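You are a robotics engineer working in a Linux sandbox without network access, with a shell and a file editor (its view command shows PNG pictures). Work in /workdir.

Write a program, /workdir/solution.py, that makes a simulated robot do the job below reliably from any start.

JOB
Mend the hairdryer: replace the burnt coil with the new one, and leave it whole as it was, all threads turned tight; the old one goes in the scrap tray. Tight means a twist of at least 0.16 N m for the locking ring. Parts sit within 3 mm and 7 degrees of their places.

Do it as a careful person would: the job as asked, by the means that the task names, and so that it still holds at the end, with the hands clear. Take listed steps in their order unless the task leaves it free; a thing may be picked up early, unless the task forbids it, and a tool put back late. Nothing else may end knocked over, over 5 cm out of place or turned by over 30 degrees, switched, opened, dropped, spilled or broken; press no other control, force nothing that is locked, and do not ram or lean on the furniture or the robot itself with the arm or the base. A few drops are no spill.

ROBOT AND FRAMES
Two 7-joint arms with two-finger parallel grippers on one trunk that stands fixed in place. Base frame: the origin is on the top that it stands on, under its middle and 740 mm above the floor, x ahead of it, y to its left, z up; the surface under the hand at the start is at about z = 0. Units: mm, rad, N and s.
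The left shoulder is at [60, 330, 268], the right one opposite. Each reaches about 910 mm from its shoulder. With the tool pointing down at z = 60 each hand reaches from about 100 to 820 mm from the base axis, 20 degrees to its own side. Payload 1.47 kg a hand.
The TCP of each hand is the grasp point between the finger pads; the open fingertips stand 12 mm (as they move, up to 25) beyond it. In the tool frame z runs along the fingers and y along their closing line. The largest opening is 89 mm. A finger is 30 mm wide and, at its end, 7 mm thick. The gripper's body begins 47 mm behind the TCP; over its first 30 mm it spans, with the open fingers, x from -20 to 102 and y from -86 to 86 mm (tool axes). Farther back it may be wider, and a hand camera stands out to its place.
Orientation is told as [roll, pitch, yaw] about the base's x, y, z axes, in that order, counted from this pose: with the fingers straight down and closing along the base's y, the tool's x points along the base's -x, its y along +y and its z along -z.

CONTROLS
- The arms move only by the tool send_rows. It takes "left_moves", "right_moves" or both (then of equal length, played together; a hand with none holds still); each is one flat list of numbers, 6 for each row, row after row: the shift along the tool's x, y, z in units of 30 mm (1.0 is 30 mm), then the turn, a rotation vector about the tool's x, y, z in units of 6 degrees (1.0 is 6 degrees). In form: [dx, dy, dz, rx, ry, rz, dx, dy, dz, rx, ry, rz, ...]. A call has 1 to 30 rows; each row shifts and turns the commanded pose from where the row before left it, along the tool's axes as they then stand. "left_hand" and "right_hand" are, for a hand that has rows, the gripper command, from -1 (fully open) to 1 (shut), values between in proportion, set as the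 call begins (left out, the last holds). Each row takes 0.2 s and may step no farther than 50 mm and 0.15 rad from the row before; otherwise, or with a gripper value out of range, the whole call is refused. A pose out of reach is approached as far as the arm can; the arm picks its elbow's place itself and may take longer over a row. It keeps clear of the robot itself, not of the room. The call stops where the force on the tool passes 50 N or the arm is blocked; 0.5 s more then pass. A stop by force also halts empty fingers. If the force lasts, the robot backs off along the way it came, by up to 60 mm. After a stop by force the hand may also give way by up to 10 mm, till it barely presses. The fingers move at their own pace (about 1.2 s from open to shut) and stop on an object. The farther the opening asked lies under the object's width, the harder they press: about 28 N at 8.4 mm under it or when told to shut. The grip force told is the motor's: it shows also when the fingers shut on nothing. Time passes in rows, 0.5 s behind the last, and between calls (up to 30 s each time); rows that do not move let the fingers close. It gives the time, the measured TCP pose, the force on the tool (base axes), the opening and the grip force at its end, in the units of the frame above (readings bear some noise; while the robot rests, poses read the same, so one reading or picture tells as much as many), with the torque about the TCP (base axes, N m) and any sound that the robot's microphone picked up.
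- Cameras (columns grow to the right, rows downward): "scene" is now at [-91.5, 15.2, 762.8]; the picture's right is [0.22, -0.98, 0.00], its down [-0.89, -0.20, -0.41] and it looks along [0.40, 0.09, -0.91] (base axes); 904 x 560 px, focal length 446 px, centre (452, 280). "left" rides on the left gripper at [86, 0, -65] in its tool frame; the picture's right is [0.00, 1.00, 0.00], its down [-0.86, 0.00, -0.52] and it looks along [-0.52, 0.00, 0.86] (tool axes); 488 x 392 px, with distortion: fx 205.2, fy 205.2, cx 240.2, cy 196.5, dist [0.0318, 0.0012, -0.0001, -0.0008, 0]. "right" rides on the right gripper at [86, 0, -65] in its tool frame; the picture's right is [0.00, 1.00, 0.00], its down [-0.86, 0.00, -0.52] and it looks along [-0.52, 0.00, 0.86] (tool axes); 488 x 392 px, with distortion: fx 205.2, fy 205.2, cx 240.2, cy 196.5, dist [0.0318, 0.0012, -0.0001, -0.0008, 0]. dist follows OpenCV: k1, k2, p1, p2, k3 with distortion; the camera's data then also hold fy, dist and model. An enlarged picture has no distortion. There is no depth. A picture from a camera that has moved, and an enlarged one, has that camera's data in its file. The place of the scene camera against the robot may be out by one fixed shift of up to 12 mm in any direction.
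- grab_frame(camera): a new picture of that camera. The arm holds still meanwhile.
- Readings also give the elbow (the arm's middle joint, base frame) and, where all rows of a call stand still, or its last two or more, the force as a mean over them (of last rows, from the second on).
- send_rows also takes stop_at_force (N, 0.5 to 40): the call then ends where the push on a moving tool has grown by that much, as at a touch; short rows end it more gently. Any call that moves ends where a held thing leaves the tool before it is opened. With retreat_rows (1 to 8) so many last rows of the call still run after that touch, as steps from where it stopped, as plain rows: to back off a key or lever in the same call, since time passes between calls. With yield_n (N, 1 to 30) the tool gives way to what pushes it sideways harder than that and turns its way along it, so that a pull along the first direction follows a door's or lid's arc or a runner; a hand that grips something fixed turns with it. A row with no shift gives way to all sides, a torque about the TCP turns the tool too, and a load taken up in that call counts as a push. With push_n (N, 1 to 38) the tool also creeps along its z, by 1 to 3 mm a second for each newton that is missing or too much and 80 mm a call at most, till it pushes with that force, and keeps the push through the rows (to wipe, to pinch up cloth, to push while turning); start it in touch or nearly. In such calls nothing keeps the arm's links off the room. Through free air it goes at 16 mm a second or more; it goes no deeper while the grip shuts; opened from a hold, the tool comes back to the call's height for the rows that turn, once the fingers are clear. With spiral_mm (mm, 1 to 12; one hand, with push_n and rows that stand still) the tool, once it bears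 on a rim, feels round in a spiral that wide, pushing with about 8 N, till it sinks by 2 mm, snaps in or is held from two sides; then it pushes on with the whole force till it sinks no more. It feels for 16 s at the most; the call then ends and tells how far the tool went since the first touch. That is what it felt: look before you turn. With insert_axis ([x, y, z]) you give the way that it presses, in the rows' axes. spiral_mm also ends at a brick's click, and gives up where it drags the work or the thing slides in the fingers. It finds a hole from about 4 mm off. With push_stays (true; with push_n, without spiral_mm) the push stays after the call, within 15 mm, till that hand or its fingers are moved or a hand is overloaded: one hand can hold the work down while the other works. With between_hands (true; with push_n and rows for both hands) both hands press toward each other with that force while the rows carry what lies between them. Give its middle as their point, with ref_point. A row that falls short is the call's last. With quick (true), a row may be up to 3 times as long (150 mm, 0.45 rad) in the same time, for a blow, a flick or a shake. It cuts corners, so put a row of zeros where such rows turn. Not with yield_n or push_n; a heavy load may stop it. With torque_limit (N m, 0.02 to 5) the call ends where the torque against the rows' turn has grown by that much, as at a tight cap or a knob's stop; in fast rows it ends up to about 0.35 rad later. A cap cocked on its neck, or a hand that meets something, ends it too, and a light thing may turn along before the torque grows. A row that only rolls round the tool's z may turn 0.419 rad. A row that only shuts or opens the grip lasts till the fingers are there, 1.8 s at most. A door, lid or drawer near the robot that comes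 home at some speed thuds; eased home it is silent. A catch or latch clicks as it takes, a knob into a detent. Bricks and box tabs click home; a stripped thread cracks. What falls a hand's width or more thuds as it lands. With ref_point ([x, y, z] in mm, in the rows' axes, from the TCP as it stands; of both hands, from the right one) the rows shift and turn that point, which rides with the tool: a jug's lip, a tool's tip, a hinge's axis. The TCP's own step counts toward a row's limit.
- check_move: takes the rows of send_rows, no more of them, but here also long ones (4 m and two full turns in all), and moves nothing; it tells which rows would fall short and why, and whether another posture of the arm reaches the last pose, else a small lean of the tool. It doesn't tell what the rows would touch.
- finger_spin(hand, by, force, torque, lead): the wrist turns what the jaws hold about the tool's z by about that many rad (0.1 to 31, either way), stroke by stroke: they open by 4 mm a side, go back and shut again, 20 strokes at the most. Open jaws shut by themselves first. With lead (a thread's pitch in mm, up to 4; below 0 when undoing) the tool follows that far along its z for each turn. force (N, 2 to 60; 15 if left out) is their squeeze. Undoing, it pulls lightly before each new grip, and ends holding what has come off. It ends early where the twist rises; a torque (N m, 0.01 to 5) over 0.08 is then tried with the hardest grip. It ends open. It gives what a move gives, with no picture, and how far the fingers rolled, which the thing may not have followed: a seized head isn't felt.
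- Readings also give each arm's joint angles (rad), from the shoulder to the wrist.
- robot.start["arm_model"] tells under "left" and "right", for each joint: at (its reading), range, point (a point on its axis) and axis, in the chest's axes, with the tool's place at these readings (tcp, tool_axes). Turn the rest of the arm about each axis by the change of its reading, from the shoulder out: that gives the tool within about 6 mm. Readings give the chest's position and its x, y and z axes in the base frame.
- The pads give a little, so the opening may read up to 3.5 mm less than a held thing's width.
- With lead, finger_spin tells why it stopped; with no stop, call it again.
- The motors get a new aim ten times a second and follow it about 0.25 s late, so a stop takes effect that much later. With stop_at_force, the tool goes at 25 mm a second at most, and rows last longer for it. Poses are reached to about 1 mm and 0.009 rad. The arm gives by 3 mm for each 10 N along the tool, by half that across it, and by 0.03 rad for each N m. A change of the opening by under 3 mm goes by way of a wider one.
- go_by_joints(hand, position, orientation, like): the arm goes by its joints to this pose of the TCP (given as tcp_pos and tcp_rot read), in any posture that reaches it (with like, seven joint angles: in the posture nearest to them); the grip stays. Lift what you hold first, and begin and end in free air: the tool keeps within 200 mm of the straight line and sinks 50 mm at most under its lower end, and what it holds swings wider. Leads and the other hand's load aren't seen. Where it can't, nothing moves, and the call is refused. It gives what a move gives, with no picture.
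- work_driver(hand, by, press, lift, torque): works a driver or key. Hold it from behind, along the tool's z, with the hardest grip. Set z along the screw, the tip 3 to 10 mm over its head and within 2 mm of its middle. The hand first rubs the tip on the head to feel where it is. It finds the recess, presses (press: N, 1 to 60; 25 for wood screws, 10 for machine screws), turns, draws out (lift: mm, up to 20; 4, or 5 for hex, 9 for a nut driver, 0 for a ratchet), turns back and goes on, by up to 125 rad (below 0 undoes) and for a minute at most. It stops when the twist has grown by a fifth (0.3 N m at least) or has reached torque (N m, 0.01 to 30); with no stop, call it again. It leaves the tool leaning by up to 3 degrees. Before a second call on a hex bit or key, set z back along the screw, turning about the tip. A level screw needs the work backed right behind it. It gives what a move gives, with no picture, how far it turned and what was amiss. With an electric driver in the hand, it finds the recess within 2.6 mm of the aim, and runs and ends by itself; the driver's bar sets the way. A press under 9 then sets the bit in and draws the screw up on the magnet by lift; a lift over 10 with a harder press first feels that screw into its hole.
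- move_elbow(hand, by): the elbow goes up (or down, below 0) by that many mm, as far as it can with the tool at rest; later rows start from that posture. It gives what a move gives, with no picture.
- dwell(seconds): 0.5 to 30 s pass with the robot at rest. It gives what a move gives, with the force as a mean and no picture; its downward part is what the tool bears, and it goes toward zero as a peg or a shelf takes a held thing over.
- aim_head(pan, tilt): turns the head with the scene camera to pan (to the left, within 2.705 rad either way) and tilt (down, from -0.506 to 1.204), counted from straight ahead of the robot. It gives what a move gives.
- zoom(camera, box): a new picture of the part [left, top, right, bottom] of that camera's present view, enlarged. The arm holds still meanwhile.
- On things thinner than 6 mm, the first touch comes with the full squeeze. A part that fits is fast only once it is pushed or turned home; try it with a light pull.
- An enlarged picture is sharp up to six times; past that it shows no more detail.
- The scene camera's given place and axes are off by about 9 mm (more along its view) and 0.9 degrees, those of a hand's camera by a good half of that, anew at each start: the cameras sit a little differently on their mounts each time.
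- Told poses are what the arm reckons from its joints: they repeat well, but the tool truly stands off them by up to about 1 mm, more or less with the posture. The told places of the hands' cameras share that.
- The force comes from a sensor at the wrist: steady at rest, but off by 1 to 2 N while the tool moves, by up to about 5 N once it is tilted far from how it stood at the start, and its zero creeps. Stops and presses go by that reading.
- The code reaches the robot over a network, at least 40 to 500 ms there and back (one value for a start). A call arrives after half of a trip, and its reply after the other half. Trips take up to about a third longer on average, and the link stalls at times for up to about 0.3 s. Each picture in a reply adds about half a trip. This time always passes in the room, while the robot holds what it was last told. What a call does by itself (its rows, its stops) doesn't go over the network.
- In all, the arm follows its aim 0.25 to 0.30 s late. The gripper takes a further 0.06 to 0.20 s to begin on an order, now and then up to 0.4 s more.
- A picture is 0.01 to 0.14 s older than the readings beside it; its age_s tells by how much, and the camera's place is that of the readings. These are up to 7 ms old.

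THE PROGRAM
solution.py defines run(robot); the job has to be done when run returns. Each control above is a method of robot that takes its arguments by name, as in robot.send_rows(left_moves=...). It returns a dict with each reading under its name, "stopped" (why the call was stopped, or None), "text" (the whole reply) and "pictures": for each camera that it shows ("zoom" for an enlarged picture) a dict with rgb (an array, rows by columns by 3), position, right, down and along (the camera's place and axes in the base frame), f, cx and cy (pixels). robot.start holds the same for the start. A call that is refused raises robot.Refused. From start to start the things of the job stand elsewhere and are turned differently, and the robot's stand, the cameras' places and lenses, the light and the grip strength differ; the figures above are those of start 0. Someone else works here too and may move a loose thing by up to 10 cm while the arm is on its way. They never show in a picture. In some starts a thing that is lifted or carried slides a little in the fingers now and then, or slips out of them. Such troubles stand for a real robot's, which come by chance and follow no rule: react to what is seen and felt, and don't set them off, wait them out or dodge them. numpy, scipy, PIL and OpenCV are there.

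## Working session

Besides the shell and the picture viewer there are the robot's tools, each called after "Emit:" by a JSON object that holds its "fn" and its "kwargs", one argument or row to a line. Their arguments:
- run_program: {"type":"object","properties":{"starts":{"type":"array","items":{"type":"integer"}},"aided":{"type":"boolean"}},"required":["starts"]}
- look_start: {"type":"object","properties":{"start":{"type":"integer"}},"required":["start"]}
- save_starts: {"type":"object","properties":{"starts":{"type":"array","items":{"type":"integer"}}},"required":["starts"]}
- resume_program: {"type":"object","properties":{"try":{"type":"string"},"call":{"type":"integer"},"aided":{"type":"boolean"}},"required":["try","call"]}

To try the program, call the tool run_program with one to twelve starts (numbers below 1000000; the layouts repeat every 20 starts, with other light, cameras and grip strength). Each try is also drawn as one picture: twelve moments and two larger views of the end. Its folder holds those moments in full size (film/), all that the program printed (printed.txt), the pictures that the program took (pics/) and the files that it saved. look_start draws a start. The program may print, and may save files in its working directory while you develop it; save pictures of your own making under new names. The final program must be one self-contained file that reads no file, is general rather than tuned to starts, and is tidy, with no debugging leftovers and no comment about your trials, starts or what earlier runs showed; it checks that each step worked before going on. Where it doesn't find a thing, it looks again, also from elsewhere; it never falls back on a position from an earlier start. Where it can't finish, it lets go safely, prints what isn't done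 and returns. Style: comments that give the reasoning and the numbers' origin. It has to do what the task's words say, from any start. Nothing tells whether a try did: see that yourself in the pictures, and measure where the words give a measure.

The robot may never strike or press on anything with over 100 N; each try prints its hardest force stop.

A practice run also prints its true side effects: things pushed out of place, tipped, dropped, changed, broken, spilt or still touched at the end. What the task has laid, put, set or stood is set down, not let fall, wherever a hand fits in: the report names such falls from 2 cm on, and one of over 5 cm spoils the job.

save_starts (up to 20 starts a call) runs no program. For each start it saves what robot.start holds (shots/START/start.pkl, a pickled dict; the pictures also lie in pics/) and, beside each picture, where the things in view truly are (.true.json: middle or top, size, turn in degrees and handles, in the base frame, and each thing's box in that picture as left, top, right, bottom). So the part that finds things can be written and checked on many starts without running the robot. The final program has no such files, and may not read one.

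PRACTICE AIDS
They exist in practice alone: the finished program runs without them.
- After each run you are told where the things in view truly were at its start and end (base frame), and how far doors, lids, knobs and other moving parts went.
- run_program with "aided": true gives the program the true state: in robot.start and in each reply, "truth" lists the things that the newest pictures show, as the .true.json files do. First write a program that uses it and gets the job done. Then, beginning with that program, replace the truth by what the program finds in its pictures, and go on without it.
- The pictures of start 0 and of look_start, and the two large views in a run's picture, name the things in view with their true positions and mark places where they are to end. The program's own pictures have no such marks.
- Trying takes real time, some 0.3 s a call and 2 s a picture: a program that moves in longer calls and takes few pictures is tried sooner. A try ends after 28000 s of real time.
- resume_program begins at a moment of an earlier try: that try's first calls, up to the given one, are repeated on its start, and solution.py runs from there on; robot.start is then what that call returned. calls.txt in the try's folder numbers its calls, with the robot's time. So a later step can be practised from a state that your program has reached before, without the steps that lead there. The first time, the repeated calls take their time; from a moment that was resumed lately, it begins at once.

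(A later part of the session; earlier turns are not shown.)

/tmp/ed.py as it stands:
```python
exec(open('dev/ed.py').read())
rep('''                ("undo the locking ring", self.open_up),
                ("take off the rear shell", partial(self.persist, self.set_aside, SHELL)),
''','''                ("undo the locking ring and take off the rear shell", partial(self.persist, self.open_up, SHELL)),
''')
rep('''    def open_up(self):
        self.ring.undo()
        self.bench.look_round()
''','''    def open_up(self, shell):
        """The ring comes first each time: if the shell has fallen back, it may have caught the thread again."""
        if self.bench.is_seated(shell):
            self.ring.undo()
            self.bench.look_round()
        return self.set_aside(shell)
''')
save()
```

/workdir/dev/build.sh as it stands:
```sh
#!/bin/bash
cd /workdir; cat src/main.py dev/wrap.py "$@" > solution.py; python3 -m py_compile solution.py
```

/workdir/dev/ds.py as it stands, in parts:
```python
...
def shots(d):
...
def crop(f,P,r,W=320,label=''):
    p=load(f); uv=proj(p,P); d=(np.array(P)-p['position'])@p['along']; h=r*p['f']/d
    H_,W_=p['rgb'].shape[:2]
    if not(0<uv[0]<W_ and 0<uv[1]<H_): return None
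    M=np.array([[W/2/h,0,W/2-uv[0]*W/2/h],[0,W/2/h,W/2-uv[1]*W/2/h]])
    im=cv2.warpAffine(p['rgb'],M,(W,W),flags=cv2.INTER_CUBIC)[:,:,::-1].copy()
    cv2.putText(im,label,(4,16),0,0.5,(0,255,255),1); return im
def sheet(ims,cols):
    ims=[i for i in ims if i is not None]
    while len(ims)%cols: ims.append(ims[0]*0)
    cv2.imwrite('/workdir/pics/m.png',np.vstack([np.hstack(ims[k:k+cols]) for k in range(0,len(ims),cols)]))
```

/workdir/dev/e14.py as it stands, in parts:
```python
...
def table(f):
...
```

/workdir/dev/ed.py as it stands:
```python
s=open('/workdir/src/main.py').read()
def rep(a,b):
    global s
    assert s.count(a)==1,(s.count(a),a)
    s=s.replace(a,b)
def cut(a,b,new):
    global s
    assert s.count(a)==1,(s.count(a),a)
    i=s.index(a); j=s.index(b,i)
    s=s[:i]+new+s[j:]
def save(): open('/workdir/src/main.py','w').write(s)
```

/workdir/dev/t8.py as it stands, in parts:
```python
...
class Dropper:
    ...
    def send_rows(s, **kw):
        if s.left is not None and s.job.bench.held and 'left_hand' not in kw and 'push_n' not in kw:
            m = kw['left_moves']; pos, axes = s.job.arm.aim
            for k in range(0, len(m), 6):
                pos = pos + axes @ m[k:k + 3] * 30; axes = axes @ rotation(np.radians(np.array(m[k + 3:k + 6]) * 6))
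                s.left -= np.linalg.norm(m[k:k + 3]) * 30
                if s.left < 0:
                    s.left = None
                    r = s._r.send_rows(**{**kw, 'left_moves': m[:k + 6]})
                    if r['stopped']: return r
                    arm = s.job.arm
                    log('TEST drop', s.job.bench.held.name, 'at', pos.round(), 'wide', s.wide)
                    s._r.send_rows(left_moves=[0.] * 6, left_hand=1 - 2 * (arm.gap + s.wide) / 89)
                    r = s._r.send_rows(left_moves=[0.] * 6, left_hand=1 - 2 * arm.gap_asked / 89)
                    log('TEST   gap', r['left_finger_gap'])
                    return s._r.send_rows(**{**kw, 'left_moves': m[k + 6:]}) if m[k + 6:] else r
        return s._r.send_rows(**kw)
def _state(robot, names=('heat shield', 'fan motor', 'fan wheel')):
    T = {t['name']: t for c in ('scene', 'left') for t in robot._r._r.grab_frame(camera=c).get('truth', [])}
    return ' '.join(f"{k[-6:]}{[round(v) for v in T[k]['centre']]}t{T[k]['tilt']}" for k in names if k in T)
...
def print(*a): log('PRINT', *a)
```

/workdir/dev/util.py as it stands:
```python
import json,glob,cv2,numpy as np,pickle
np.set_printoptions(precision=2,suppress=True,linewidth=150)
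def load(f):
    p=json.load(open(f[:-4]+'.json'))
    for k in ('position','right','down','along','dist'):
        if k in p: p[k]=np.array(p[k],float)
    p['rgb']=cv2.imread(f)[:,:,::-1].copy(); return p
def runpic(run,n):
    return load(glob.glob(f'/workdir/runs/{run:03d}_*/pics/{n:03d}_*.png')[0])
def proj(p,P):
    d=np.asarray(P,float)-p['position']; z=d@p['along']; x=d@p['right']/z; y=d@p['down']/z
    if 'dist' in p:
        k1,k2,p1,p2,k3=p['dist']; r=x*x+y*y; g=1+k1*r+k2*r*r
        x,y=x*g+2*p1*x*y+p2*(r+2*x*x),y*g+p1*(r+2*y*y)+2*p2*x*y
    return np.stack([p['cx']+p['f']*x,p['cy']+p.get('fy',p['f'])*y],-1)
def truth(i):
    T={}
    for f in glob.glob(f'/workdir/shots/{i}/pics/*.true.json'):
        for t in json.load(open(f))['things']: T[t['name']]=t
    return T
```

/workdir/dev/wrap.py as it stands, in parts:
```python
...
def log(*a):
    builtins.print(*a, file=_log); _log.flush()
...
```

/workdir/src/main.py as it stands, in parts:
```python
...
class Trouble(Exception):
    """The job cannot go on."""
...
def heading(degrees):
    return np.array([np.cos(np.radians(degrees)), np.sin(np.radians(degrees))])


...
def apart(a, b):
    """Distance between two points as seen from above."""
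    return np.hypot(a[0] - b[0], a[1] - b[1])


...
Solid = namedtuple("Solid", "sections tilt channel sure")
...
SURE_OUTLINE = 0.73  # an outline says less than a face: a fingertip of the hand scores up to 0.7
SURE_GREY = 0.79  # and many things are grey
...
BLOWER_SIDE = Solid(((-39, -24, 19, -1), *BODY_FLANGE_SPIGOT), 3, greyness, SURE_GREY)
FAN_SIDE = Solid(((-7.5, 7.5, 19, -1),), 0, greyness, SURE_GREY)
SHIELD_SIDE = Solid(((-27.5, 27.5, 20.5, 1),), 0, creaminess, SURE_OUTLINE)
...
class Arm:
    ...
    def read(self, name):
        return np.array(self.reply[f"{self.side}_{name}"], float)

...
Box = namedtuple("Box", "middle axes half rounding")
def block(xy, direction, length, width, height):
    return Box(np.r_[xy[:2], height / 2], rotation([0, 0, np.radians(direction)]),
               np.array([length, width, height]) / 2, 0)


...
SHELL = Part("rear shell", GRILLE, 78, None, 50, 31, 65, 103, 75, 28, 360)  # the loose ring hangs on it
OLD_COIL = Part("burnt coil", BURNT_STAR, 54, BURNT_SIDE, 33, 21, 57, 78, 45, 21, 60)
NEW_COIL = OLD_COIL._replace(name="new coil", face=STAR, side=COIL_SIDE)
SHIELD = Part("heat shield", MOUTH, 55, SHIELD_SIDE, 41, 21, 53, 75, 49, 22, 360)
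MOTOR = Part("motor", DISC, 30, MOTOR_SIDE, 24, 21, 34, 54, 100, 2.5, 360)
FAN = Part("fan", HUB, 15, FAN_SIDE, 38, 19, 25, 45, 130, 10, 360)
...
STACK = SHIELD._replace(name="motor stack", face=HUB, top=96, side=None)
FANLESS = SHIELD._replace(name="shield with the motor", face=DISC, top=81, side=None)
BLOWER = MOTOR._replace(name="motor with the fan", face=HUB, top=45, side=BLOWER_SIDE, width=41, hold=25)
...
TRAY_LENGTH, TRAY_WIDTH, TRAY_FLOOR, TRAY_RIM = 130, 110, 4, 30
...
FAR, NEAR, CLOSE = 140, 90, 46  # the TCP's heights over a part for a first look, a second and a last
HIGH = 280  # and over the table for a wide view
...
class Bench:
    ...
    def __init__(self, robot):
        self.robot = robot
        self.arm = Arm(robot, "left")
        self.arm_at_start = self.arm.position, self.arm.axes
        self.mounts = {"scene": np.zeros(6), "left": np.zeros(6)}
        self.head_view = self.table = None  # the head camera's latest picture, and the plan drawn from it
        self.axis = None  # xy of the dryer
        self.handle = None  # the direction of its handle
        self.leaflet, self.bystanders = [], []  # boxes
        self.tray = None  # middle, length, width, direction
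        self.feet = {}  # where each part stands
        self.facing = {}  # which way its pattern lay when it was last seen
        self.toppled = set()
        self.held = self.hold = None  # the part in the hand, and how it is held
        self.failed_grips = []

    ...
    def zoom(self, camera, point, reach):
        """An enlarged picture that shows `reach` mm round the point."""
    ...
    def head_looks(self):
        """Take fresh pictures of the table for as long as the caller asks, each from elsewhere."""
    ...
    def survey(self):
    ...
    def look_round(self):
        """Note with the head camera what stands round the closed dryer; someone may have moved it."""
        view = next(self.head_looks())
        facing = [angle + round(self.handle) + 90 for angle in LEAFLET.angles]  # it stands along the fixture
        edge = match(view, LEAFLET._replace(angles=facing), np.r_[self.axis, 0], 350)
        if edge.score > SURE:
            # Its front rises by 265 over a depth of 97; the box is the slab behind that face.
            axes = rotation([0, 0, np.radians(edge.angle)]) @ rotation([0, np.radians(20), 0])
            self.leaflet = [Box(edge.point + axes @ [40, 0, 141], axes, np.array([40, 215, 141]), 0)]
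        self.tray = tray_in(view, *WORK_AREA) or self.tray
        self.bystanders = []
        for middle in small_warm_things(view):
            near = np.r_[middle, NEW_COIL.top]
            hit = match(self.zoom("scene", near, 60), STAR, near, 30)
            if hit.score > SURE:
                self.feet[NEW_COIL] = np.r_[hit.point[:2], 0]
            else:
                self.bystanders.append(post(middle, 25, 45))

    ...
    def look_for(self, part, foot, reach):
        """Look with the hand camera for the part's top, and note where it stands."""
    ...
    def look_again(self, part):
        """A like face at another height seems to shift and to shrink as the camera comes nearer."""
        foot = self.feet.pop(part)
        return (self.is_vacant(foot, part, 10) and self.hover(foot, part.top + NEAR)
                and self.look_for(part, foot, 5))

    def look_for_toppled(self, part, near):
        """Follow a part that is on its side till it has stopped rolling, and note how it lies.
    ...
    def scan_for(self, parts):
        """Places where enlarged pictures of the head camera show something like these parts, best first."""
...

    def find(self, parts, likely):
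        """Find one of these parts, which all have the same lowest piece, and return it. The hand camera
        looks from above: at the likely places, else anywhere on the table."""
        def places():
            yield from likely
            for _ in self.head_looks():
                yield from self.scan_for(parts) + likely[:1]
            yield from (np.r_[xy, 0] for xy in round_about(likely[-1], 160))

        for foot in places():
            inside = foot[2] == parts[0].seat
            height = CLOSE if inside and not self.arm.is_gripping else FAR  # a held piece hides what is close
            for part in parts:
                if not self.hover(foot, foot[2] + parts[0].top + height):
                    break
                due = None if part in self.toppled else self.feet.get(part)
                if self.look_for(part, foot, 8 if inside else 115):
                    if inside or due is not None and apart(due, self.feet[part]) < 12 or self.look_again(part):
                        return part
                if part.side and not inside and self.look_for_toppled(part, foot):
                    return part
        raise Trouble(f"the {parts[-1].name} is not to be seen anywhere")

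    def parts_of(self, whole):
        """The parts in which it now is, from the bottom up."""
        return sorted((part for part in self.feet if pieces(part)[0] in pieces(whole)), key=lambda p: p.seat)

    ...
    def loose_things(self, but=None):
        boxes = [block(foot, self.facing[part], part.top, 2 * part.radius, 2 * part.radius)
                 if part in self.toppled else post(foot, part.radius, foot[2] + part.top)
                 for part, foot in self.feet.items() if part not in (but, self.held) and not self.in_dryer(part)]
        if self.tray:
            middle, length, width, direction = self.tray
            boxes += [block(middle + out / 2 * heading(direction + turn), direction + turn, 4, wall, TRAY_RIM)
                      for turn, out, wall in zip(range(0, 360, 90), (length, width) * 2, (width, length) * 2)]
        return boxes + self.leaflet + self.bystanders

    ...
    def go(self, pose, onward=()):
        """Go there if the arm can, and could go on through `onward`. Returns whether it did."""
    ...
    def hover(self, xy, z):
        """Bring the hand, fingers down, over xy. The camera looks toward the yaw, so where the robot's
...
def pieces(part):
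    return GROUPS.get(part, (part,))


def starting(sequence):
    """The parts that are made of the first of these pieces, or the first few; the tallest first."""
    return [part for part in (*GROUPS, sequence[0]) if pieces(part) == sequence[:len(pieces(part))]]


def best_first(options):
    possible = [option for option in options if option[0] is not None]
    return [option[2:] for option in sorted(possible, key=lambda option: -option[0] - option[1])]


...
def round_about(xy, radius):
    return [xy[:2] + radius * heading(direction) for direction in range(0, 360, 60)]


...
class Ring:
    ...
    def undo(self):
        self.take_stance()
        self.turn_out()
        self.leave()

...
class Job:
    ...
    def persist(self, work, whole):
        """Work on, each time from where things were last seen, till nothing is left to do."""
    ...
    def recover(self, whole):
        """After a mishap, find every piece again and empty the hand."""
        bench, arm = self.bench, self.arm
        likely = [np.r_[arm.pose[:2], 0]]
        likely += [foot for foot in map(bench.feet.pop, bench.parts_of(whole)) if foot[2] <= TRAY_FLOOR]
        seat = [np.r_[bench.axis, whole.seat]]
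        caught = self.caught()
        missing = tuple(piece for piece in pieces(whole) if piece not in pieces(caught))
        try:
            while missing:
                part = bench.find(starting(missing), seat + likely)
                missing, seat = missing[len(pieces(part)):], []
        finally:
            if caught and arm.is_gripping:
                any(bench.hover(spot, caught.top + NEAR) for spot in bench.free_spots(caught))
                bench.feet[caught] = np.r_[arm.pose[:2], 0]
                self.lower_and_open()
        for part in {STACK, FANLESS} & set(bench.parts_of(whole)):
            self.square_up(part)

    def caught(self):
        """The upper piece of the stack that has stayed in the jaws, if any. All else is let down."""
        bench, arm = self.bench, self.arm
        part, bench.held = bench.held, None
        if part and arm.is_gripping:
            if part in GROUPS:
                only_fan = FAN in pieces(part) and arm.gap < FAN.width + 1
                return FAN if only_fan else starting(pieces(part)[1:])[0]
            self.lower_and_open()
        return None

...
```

View /workdir/pics/m.png

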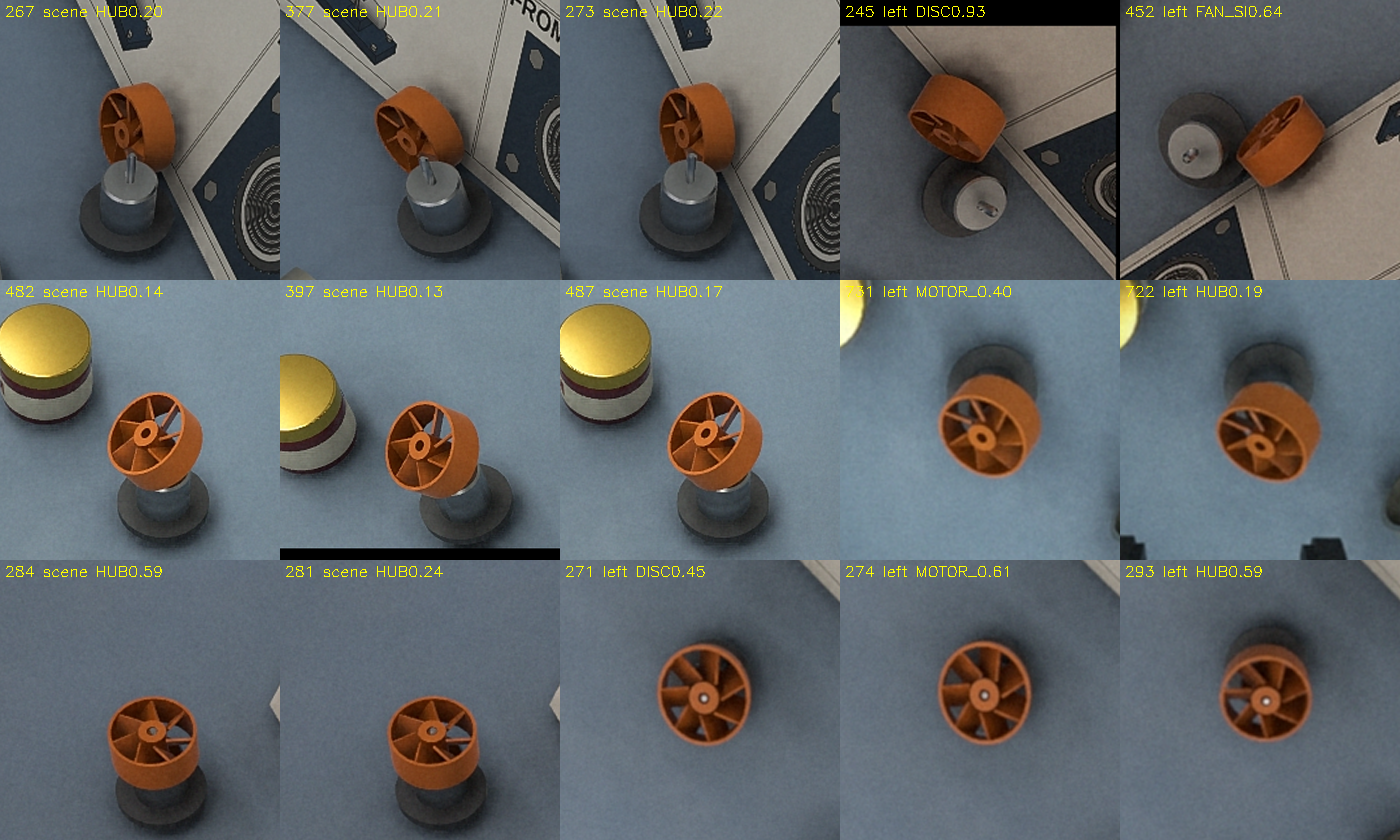

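```bash
cd /workdir; cat > /tmp/e.py <<'EOF'
exec(open('/workdir/dev/ed.py').read())
rep('''FAN_SIDE = Solid(((-7.5, 7.5, 19, -1),), 0, greyness, SURE_GREY)''','''FAN_SIDE = Solid(((-7.5, 7.5, 19, 1),), 0, redness, SURE_OUTLINE)''')
rep('''            self.leaflet = [Box(edge.point + axes @ [40, 0, 141], axes, np.array([40, 215, 141]), 0)]
''','''            card = Box(edge.point + axes @ [40, 0, 141], axes, np.array([40, 215, 141]), 0)
            # A wall runs along behind it, so its back edge, twice that deep, is as far as the hand may go.
            wall = block(edge.point[:2] + (194 + 500) * heading(self.handle + 90), self.handle, 2000, 1000, 1000)
            self.backdrop = [card, wall]
''')
rep('''self.leaflet, self.bystanders = [], []  # boxes''','''self.backdrop, self.bystanders = [], []  # boxes''')
rep('''return boxes + self.leaflet + self.bystanders''','''return boxes + self.backdrop + self.bystanders''')
cut('''    def find(self, parts, likely):''','''    def parts_of(self, whole):''','''    def find(self, parts, likely):
        """Find one of these parts and return it. The hand camera looks from above: at the likely places,
        else anywhere on the table."""
        def places():
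            yield from likely
            for _ in self.head_looks():
                yield from self.scan_for(parts) + likely[:1]
            yield from (np.r_[xy, 0] for xy in round_about(likely[-1], 160))

        for foot in places():
            inside = foot[2] > TRAY_FLOOR
            height = CLOSE if inside and not self.arm.is_gripping else FAR  # a held piece hides what is close
            for part in [part for part in parts if not inside or part.seat == foot[2]]:
                if not self.hover(foot, foot[2] + max(part.top for part in parts) + height):
                    break
                due = None if part in self.toppled else self.feet.get(part)
                if self.look_for(part, foot, 8 if inside else 115):
                    if inside or due is not None and apart(due, self.feet[part]) < 12 or self.look_again(part):
                        return part
                if part.side and not inside and self.look_for_toppled(part, foot):
                    return part
        raise Trouble(f"the {parts[-1].name} is not to be seen anywhere")

''')
cut('''def starting(sequence):''','''def best_first''','''def made_of(these):
    """The parts that these pieces can make up. The most telling face comes first: what is known by it
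    cannot be taken for a plainer thing afterward."""
    parts = STACK, BLOWER, FAN, FANLESS, MOTOR, SHIELD, OLD_COIL, NEW_COIL, SHELL
    return [part for part in parts if set(pieces(part)) <= set(these)]


''')
rep('''        missing = tuple(piece for piece in pieces(whole) if piece not in pieces(caught))
''','''        missing = set(pieces(whole)) - set(pieces(caught))
''')
rep('''                part = bench.find(starting(missing), seat + likely)
                missing, seat = missing[len(pieces(part)):], []
''','''                missing -= set(pieces(bench.find(made_of(missing), seat + likely)))
                seat = []
''')
rep('starting(pieces(part)[1:])[0]','made_of(pieces(part)[1:])[0]')
save()
EOF
python3 /tmp/e.py; awk 'length>115{print FILENAME": "FNR": "length}' src/main.py; cat dev/e10.py | head -50; ls runs | grep 043; grep -n "truth rear\|truth lock" runs/043_start64/log.txt | tail -4; tail -3 runs/043_start64/log.txt
```

```text
exec(open('dev/ds.py').read()); exec(open('src/main.py').read())
def views(d,P,n0,k,n1=1e9):
    L=[]
    for s in shots(d):
        if n0<s['n']<n1 and s['f']:
            v=View(load(s['f']),np.zeros(6)); uv=v.pixel(P); m=45*v.focal[0]/v.local(P)[2]
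            if (uv>m).all() and (uv<v.size-m).all(): L.append((s['cam'][0]+str(s['n']),v))
    return L[::max(1,len(L)//k)][:k]
cases=[('blower','053_start91',(450,200),205,10),('fan up','047_start2',(353,343),165,6),('motor','047_start2',(655,152),165,3),('motor','047_start3',(377,341),170,4),('shield lying','047_start2',(517,306),165,4),('shield up','053_start91',(485,137),205,4),('coil up','047_start2',(221,133),165,4),('jam','053_start91',(385,548),205,3)]
for name,d,xy,n0,k in cases:
    P=np.r_[xy,19.5]
    print(name,' | '.join(n+' '+'/'.join(f'{match(v,S,P,25).score:.2f}' for S in (BLOWER_SIDE,MOTOR_SIDE,FAN_SIDE)) for n,v in views(d,P,n0,k)))
P=np.r_[450,200,19.5]
for n,v in views('053_start91',P,205,6): print(n,match(v,BLOWER_SIDE,P,25))
043_start64
2099:        truth rear shell [455.0, 326.0, 28.0] [54.0, 54.0, 78.0] yaw 169.0 tilt 87 [-4.0, 60.0]
2100:        truth locking ring [443.0, 301.0, 30.0] [62.0, 62.0, 17.0] yaw 151.0 tilt 90 [-6.0, 66.0]
2111:        truth rear shell [455.0, 326.0, 28.0] [54.0, 54.0, 78.0] yaw 169.0 tilt 87 [-4.0, 60.0]
2112:        truth locking ring [443.0, 301.0, 30.0] [62.0, 62.0, 17.0] yaw 151.0 tilt 90 [-6.0, 66.0]
    raise Trouble(f"the {parts[-1].name} is not to be seen anywhere")
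<run_path>.Trouble: the rear shell is not to be seen anywhere
```

```bash
cd /workdir; cat > /tmp/v.py <<'EOF'
import sys; sys.path.insert(0,'/workdir/dev')
from ds import *
ims=[]
P=np.array([455,326,28.]); S=shots('043_start64'); c=[]
for s in S:
    t=s['truth'].get('rear shell')
    if t and t[2]>60 and s['f']:
        p=load(s['f']); dist=np.linalg.norm(p['position']-P); res=p['f']/dist
        im=crop(s['f'],t[0],75,280,f"{s['n']} {s['cam']}")
        if im is not None and (im.sum(-1)==0).mean()<0.15: c.append((s['n'],im))
print(len(c)); ims=[im for n,im in c][::max(1,len(c)//15)][:15]
sheet(ims,5)
EOF
python3 /tmp/v.py; grep -n "TEST\|PRINT" runs/043_start64/log.txt | cut -c1-150; grep -v "check \| zoom \|^        truth" runs/043_start64/log.txt | grep -B8 -A3 "rear shell slipped" | cut -c1-220
```

```text
9
815:TEST   found [('heat shield', [332.0, 281.0, 0.0], True), ('motor', [258.0, 192.0, 0.0], True), ('fan', [549.0, 266.0, 0.0], False)]
910:PRINT Once more: the jaws did not get hold of the heat shield.
1516:PRINT Once more: the motor does not stand as it was put.
1654:PRINT Once more: the rear shell slipped from the fingers.
[492] fit/line_up/set_gap n=1 {'left_hand': -0.66} t=752.2 [417.4 273.2 217.7] [ -0.2  -0.1 171.3] F [-0.1, -0.5, 0.1] T [0.06, -0.03, 0.0] gap 73.7 0.1  
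[494] line_up/approach/go n=6  t=754.1 [416.7 270.8 123.9] [  -0.1    0.1 -174.4] F [0.0, -0.6, 0.1] T [0.07, 0.0, 0.01] gap 73.7 0.1  
       match GRILLE 0.86 [417.02 270.96  78.  ] 0
[497] fit/take n=1  t=755.0 [417.2 270.3 116.3] [  -0.1    0.3 -174.4] F [0.0, -0.5, 0.3] T [0.04, 0.0, 0.01] gap 73.7 0.2  
[498] fit/take n=11 {'stop_at_force': 5} t=757.8 [416.7 270.1  65. ] [   0.2   -0.3 -174.4] F [0.0, -0.4, 0.2] T [0.04, 0.0, 0.01] gap 73.7 0.1  
[499] fit/take/set_gap n=1 {'left_hand': 0.12} t=759.2 [417.1 270.5  65.2] [   0.3    0.  -174.4] F [-0.2, -0.3, 0.5] T [0.05, -0.02, 0.02] gap 48.7 22.3  
[500] fit/take n=8 {'stop_at_force': 12} t=761.3 [417.6 270.7 102.5] [   0.3    0.  -174.4] F [0.1, -0.6, -0.2] T [0.07, 0.01, 0.0] gap 48.7 22.8  
[502] put/approach/go n=14  t=765.0 [348.7 172.1 253.5] [  -0.2    0.2 -174.4] F [0.1, -0.6, 0.1] T [0.08, 0.01, 0.01] gap 38.9 0.1 STOP stopped in row 14 (left hand): the held thing left the tool; the commanded pose is 
PRINT Once more: the rear shell slipped from the fingers.
[504] find/hover/go n=8  t=767.3 [349.3 173.1 198.6] [ -0.1  -0.1 151.3] F [0.0, -0.4, 0.4] T [0.03, 0.0, 0.0] gap 38.9 0.1  
       match GRILLE 0.18 [356.54 167.41 153.  ] 0
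[507] find/hover/go n=2  t=768.4 [349.  172.3 218.2] [ -0.1   0.1 151.4] F [0.0, -0.5, 0.2] T [0.06, -0.01, 0.01] gap 38.9 0.1  
--
  File "solution.py", line 889, in approach
    if self.go(before(pose), [beyond]) and self.arm.can_follow(straight(self.arm.pose, beyond, 5)):
       ~~~~~~~^^^^^^^^^^^^^^^^^^^^^^^^
  File "solution.py", line 812, in go
    self.check_hold()
    ~~~~~~~~~~~~~~~^^
  File "solution.py", line 804, in check_hold
    raise Mishap(f"the {self.held.name} slipped from the fingers")
<run_path>.Mishap: the rear shell slipped from the fingers

During handling of the above exception, another exception occurred:
```

View /workdir/pics/m.png

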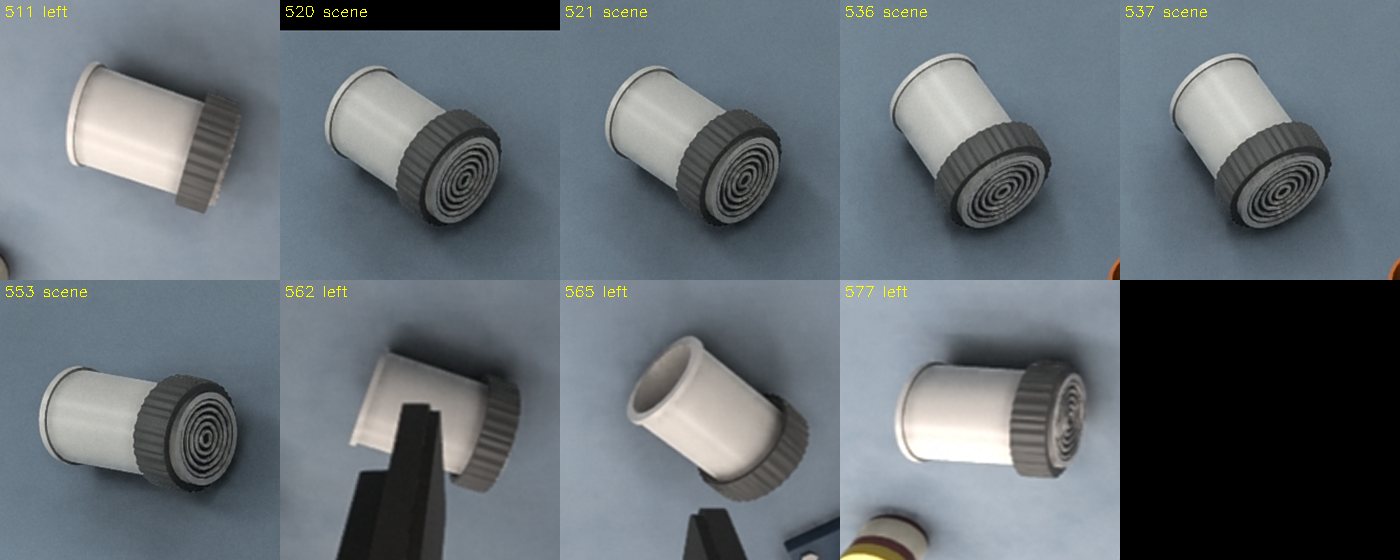

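```bash
cd /workdir; cat > dev/t15.py <<'EOF'


# ---- test: let the shell fall somewhere on its way
def _test(robot):
    job = robot.job = Job(robot); bench, arm = job.bench, job.arm
    bench.survey(); job.ring.undo()
    rng = np.random.default_rng(int(robot.start['pictures']['scene']['rgb'].sum()) % 9973)
    recover = job.recover
    N = ('rear shell', 'locking ring', 'fan wheel', 'fan motor')
    def told(whole):
        robot.dwell(seconds=3)
        log('TEST   fell', _state(robot, N))
        T = {t['name']: t for c in ('scene', 'left') for t in robot._r._r.grab_frame(camera=c).get('truth', [])}
        if LOOK_ONLY and 'rear shell' in T and T['rear shell']['tilt'] > 8:
            P = np.array(T['rear shell']['centre']); del bench.feet[SHELL]; bench.held = None
            next(bench.head_looks()); bench.zoom('scene', P, 160)
            for d, z in ((60, HIGH), (0, 218), (0, 170)):
                if bench.hover(P[:2] + d * heading(rng.uniform(0, 360)), z): bench.zoom('left', P, 150)
            raise Trouble('toppled')
        recover(whole)
        log('TEST   found', [(p.name, bench.feet[p].round().tolist(), p in bench.toppled) for p in bench.parts_of(whole)], _state(robot, N))
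    job.recover = told
    for k in range(ROUNDS):
        work = job.fit if k % 2 else job.set_aside
        robot.left = rng.uniform(15, 400); robot.wide = 3
        log('TEST', k, work.__name__, robot.left)
        t = arm.reply['clock']
        try: job.persist(work, SHELL)
        finally: log('TEST   ->', round(arm.reply['clock'] - t), 's', _state(robot, N))
ROUNDS, LOOK_ONLY = 6, True
EOF
python3 - <<'EOF'
s=open('/workdir/dev/t8.py').read()
s=s.replace("""                    return s._r.send_rows(**{**kw, 'left_moves': m[k + 6:]}) if m[k + 6:] else r""","""                    if r['left_finger_gap'] < arm.gap_asked + 3: return {**r, 'stopped': 'the held thing left the tool'}
                    return s._r.send_rows(**{**kw, 'left_moves': m[k + 6:]}) if m[k + 6:] else r""")
open('/workdir/dev/t8.py','w').write(s)
EOF
bash dev/build.sh dev/t8.py dev/t15.py; python3 dev/e10.py
```

```text
blower l212 0.89/0.67/0.96 | l236 0.89/0.68/0.96 | s249 0.88/0.68/0.90 | l285 0.89/0.67/0.95 | l297 0.89/0.68/0.96 | s319 0.88/0.69/0.88 | l343 0.86/0.65/0.94 | l364 0.89/0.68/0.96 | s386 0.89/0.66/0.92 | l422 0.86/0.65/0.94
fan up l175 0.63/0.26/0.87 | l195 0.72/0.48/0.88 | l210 0.71/0.46/0.88 | l238 0.47/0.22/0.81 | l260 0.60/0.24/0.78 | s284 0.60/0.24/0.77
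motor l213 0.61/0.78/0.56 | s226 0.63/0.49/0.32 | s251 0.62/0.50/0.30
motor l175 0.68/0.47/0.38 | l260 0.69/0.49/0.38 | l348 0.68/0.49/0.37 | l439 0.69/0.48/0.36
shield lying l175 0.69/0.62/0.52 | l188 0.70/0.58/0.55 | l198 0.69/0.62/0.60 | s248 0.72/0.69/0.66
shield up l212 0.63/0.45/0.35 | l285 0.64/0.53/0.30 | l355 0.66/0.51/0.34 | l422 0.66/0.58/0.38
coil up l175 0.58/0.27/0.77 | l192 0.59/0.27/0.74 | s225 0.28/0.28/0.66 | s275 0.29/0.26/0.66
jam s248 0.66/0.40/0.67 | s324 0.65/0.41/0.68 | s394 0.50/0.42/0.67
l212 Hit(score=0.8863610029220581, point=array([448.73, 211.36,  19.5 ]), angle=np.int64(126))
s248 Hit(score=0.8721877336502075, point=array([429.6 , 210.79,  19.5 ]), angle=np.int64(129))
l291 Hit(score=0.883359432220459, point=array([448.9 , 210.79,  19.5 ]), angle=np.int64(129))
l334 Hit(score=0.6157796382904053, point=array([452.61, 216.44,  19.5 ]), angle=np.int64(126))
l364 Hit(score=0.8857093453407288, point=array([447.56, 210.84,  19.5 ]), angle=np.int64(129))
l419 Hit(score=0.872660219669342, point=array([443.28, 214.36,  19.5 ]), angle=np.int64(126))
```

Emit:
{"fn": "run_program", "kwargs": {
  "starts": [221,222,223,224,226,228,229,230,231,232],
  "aided": true
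}}

```text
start 221: the program ran to its end; ended at 283 s after 196 calls; force stops 0; side effects: none; picture: runs/062_start221/film.png
truly, at the start (base frame, mm): coil middle [91.0, 150.0, 27.0], turned -108.0 degrees; rear shell middle [350.0, 173.0, 114.0], turned -135.0 degrees; locking ring middle [350.0, 173.0, 74.0], turned -135.0 degrees; scrap top [235.0, -58.0, 4.0], turned -25.0 degrees; leaflet middle [562.0, -34.0, 133.0], turned -135.0 degrees; jam pot middle [385.0, 477.0, 18.0], turned -149.0 degrees; scrap tray middle [235.0, -58.0, 15.0], turned -25.0 degrees
truly, at the end (base frame, mm): coil middle [91.0, 150.0, 27.0], turned -108.0 degrees; heat shield middle [350.0, 173.0, 77.0], turned -135.0 degrees; fan motor middle [350.0, 173.0, 123.0], turned -135.0 degrees; fan wheel middle [350.0, 173.0, 138.0], turned -132.0 degrees; rear shell middle [448.0, 284.0, 28.0], turned -19.0 degrees; locking ring middle [428.0, 262.0, 30.0], turned -42.0 degrees; scrap top [235.0, -58.0, 4.0], turned -25.0 degrees; jam pot middle [385.0, 477.0, 18.0], turned -149.0 degrees; leaflet middle [562.0, -34.0, 133.0], turned -135.0 degrees; scrap tray middle [235.0, -58.0, 15.0], turned -25.0 degrees
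, in persist
    if task(whole):
       ~~~~^^^^^^^
  File "solution.py", line 1550, in told
    raise Trouble('toppled')
<run_path>.Trouble: toppled

start 222: the program ran to its end; ended at 835 s after 587 calls; force stops 0; side effects: none; picture: runs/062_start222/film.png
truly, at the start (base frame, mm): coil middle [221.0, 133.0, 27.0], turned -88.0 degrees; rear shell middle [421.0, 244.0, 114.0], turned -135.0 degrees; locking ring middle [421.0, 244.0, 74.0], turned -135.0 degrees; scrap top [305.0, 16.0, 4.0], turned 150.0 degrees; leaflet middle [511.0, -63.0, 133.0], turned -132.0 degrees; jam pot middle [456.0, 548.0, 18.0], turned -149.0 degrees; scrap tray middle [305.0, 16.0, 15.0], turned 150.0 degrees
truly, at the end (base frame, mm): coil middle [221.0, 133.0, 27.0], turned -88.0 degrees; rear shell middle [424.0, 244.0, 114.0], turned -133.0 degrees; locking ring middle [424.0, 244.0, 83.0], turned -47.0 degrees; scrap top [305.0, 16.0, 4.0], turned 150.0 degrees; scrap tray middle [305.0, 16.0, 15.0], turned 150.0 degrees; leaflet middle [511.0, -63.0, 133.0], turned -132.0 degrees; jam pot middle [456.0, 548.0, 18.0], turned -149.0 degrees

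start 223: the program ran to its end; ended at 355 s after 181 calls; force stops 0; side effects: hk shell is still touched; picture: runs/062_start223/film.png
truly, at the start (base frame, mm): coil middle [278.0, 34.0, 27.0], turned 180.0 degrees; rear shell middle [385.0, 209.0, 114.0], turned -135.0 degrees; locking ring middle [385.0, 209.0, 74.0], turned -135.0 degrees; scrap top [166.0, -110.0, 4.0], turned -135.0 degrees; leaflet middle [588.0, -21.0, 133.0], turned -148.0 degrees; scrap tray middle [166.0, -110.0, 15.0], turned -135.0 degrees; jam pot middle [421.0, 513.0, 18.0], turned -148.0 degrees
truly, at the end (base frame, mm): coil middle [278.0, 34.0, 27.0], turned 180.0 degrees; heat shield middle [385.0, 209.0, 77.0], turned -135.0 degrees; fan motor middle [385.0, 209.0, 123.0], turned -135.0 degrees; fan wheel middle [385.0, 209.0, 138.0], turned -135.0 degrees; rear shell middle [309.0, -59.0, 39.0], turned -167.0 degrees; locking ring middle [309.0, -59.0, 9.0], turned -73.0 degrees; scrap top [166.0, -110.0, 4.0], turned -135.0 degrees; scrap tray middle [166.0, -110.0, 15.0], turned -135.0 degrees; leaflet middle [588.0, -21.0, 133.0], turned -148.0 degrees
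e 1309, in put
    raise Trouble(f"there is no place in reach for the {part.name}")
<run_path>.Trouble: there is no place in reach for the rear shell

start 224: the program ran to its end; ended at 193 s after 120 calls; force stops 0; side effects: none; picture: runs/062_start224/film.png
truly, at the start (base frame, mm): coil middle [247.0, 193.0, 27.0], turned 3.0 degrees; rear shell middle [350.0, 173.0, 114.0], turned -135.0 degrees; locking ring middle [350.0, 173.0, 74.0], turned -135.0 degrees; scrap top [153.0, -96.0, 4.0], turned -144.0 degrees; leaflet middle [529.0, 16.0, 133.0], turned -150.0 degrees; jam pot middle [385.0, 477.0, 18.0], turned -149.0 degrees; scrap tray middle [153.0, -96.0, 15.0], turned -144.0 degrees
truly, at the end (base frame, mm): coil middle [247.0, 193.0, 27.0], turned 3.0 degrees; heat shield middle [350.0, 173.0, 77.0], turned -135.0 degrees; fan motor middle [350.0, 173.0, 123.0], turned -135.0 degrees; fan wheel middle [350.0, 173.0, 138.0], turned -135.0 degrees; rear shell middle [457.0, 271.0, 29.0], turned -42.0 degrees; locking ring middle [443.0, 257.0, 30.0], turned -47.0 degrees; scrap top [153.0, -96.0, 4.0], turned -144.0 degrees; jam pot middle [385.0, 477.0, 18.0], turned -149.0 degrees; leaflet middle [529.0, 16.0, 133.0], turned -150.0 degrees
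, in persist
    if task(whole):
       ~~~~^^^^^^^
  File "solution.py", line 1550, in told
    raise Trouble('toppled')
<run_path>.Trouble: toppled

start 226: the program ran to its end; ended at 706 s after 656 calls; force stops 1, the hardest at 50 N; side effects: none; picture: runs/062_start226/film.png
truly, at the start (base frame, mm): coil middle [187.0, 110.0, 27.0], turned 132.0 degrees; rear shell middle [421.0, 244.0, 114.0], turned -135.0 degrees; locking ring middle [421.0, 244.0, 74.0], turned -135.0 degrees; scrap top [202.0, -74.0, 4.0], turned -135.0 degrees; leaflet middle [552.0, -12.0, 133.0], turned -137.0 degrees; jam pot middle [456.0, 548.0, 18.0], turned -149.0 degrees; scrap tray middle [202.0, -74.0, 15.0], turned -135.0 degrees
truly, at the end (base frame, mm): coil middle [187.0, 110.0, 27.0], turned 132.0 degrees; rear shell middle [421.0, 244.0, 114.0], turned -131.0 degrees; locking ring middle [421.0, 244.0, 83.0], turned 32.0 degrees; scrap top [202.0, -74.0, 4.0], turned -135.0 degrees; leaflet middle [552.0, -12.0, 133.0], turned -137.0 degrees; jam pot middle [456.0, 548.0, 18.0], turned -149.0 degrees; scrap tray middle [202.0, -74.0, 15.0], turned -135.0 degrees
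6, in persist
    raise Trouble(f"the {whole.name} cannot be brought to its place")
<run_path>.Trouble: the rear shell cannot be brought to its place

start 228: the simulator could not run this start; take another

start 229: the program ran to its end; ended at 200 s after 120 calls; force stops 0; side effects: none; picture: runs/062_start229/film.png
truly, at the start (base frame, mm): coil middle [375.0, -10.0, 27.0], turned 11.0 degrees; rear shell middle [350.0, 173.0, 114.0], turned -135.0 degrees; locking ring middle [350.0, 173.0, 74.0], turned -135.0 degrees; scrap top [131.0, -145.0, 4.0], turned -135.0 degrees; leaflet middle [510.0, -178.0, 133.0], turned -135.0 degrees; jam pot middle [385.0, 477.0, 18.0], turned -149.0 degrees; scrap tray middle [131.0, -145.0, 15.0], turned -135.0 degrees
truly, at the end (base frame, mm): coil middle [375.0, -10.0, 27.0], turned 11.0 degrees; heat shield middle [350.0, 173.0, 77.0], turned -135.0 degrees; fan motor middle [350.0, 173.0, 123.0], turned -135.0 degrees; fan wheel middle [350.0, 173.0, 138.0], turned -135.0 degrees; rear shell middle [414.0, 244.0, 28.0], turned -16.0 degrees; locking ring middle [390.0, 217.0, 30.0], turned -44.0 degrees; scrap top [131.0, -145.0, 4.0], turned -135.0 degrees; jam pot middle [385.0, 477.0, 18.0], turned -149.0 degrees; leaflet middle [510.0, -178.0, 133.0], turned -135.0 degrees
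, in persist
    if task(whole):
       ~~~~^^^^^^^
  File "solution.py", line 1550, in told
    raise Trouble('toppled')
<run_path>.Trouble: toppled

start 230: the program ran to its end; ended at 260 s after 142 calls; force stops 0; side effects: none; picture: runs/062_start230/film.png
truly, at the start (base frame, mm): coil middle [183.0, 216.0, 27.0], turned 111.0 degrees; rear shell middle [279.0, 173.0, 114.0], turned -135.0 degrees; locking ring middle [279.0, 173.0, 74.0], turned -135.0 degrees; scrap top [60.0, -145.0, 4.0], turned -135.0 degrees; leaflet middle [507.0, 84.0, 133.0], turned -124.0 degrees; jam pot middle [315.0, 477.0, 18.0], turned -149.0 degrees
truly, at the end (base frame, mm): coil middle [183.0, 216.0, 27.0], turned 111.0 degrees; heat shield middle [279.0, 173.0, 77.0], turned -135.0 degrees; fan motor middle [279.0, 173.0, 123.0], turned -135.0 degrees; fan wheel middle [279.0, 173.0, 138.0], turned -135.0 degrees; rear shell middle [367.0, 328.0, 27.0], turned 122.0 degrees; locking ring middle [344.0, 302.0, 31.0], turned -29.0 degrees; scrap top [60.0, -145.0, 4.0], turned -135.0 degrees; jam pot middle [315.0, 477.0, 18.0], turned -149.0 degrees; leaflet middle [507.0, 84.0, 133.0], turned -124.0 degrees
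, in persist
    if task(whole):
       ~~~~^^^^^^^
  File "solution.py", line 1550, in told
    raise Trouble('toppled')
<run_path>.Trouble: toppled

start 231: the program ran to its end; ended at 580 s after 432 calls; force stops 0; side effects: none; picture: runs/062_start231/film.png
truly, at the start (base frame, mm): coil middle [356.0, 107.0, 27.0], turned -141.0 degrees; rear shell middle [350.0, 244.0, 114.0], turned -135.0 degrees; locking ring middle [350.0, 244.0, 74.0], turned -135.0 degrees; scrap top [218.0, 7.0, 4.0], turned 152.0 degrees; leaflet middle [599.0, 62.0, 133.0], turned -130.0 degrees; jam pot middle [385.0, 548.0, 18.0], turned -149.0 degrees; scrap tray middle [218.0, 7.0, 15.0], turned 152.0 degrees
truly, at the end (base frame, mm): coil middle [356.0, 107.0, 27.0], turned -141.0 degrees; rear shell middle [350.0, 243.0, 114.0], turned -134.0 degrees; locking ring middle [350.0, 244.0, 83.0], turned -45.0 degrees; scrap top [218.0, 7.0, 4.0], turned 152.0 degrees; leaflet middle [599.0, 62.0, 133.0], turned -130.0 degrees; scrap tray middle [218.0, 7.0, 15.0], turned 152.0 degrees; jam pot middle [385.0, 548.0, 18.0], turned -149.0 degrees

start 232: the program ran to its end; ended at 467 s after 391 calls; force stops 0; side effects: none; picture: runs/062_start232/film.png
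truly, at the start (base frame, mm): coil middle [85.0, 58.0, 27.0], turned 129.0 degrees; rear shell middle [315.0, 209.0, 114.0], turned -135.0 degrees; locking ring middle [315.0, 209.0, 74.0], turned -135.0 degrees; scrap top [95.0, -110.0, 4.0], turned -135.0 degrees; leaflet middle [523.0, -37.0, 133.0], turned -148.0 degrees; jam pot middle [350.0, 513.0, 18.0], turned -149.0 degrees; scrap tray middle [95.0, -110.0, 15.0], turned -135.0 degrees
truly, at the end (base frame, mm): coil middle [85.0, 58.0, 27.0], turned 129.0 degrees; rear shell middle [315.0, 208.0, 114.0], turned -130.0 degrees; locking ring middle [315.0, 209.0, 83.0], turned -44.0 degrees; scrap top [95.0, -110.0, 4.0], turned -135.0 degrees; leaflet middle [523.0, -37.0, 133.0], turned -148.0 degrees; jam pot middle [350.0, 513.0, 18.0], turned -149.0 degrees; scrap tray middle [95.0, -110.0, 15.0], turned -135.0 degrees
6, in persist
    raise Trouble(f"the {whole.name} cannot be brought to its place")
<run_path>.Trouble: the rear shell cannot be brought to its place
```

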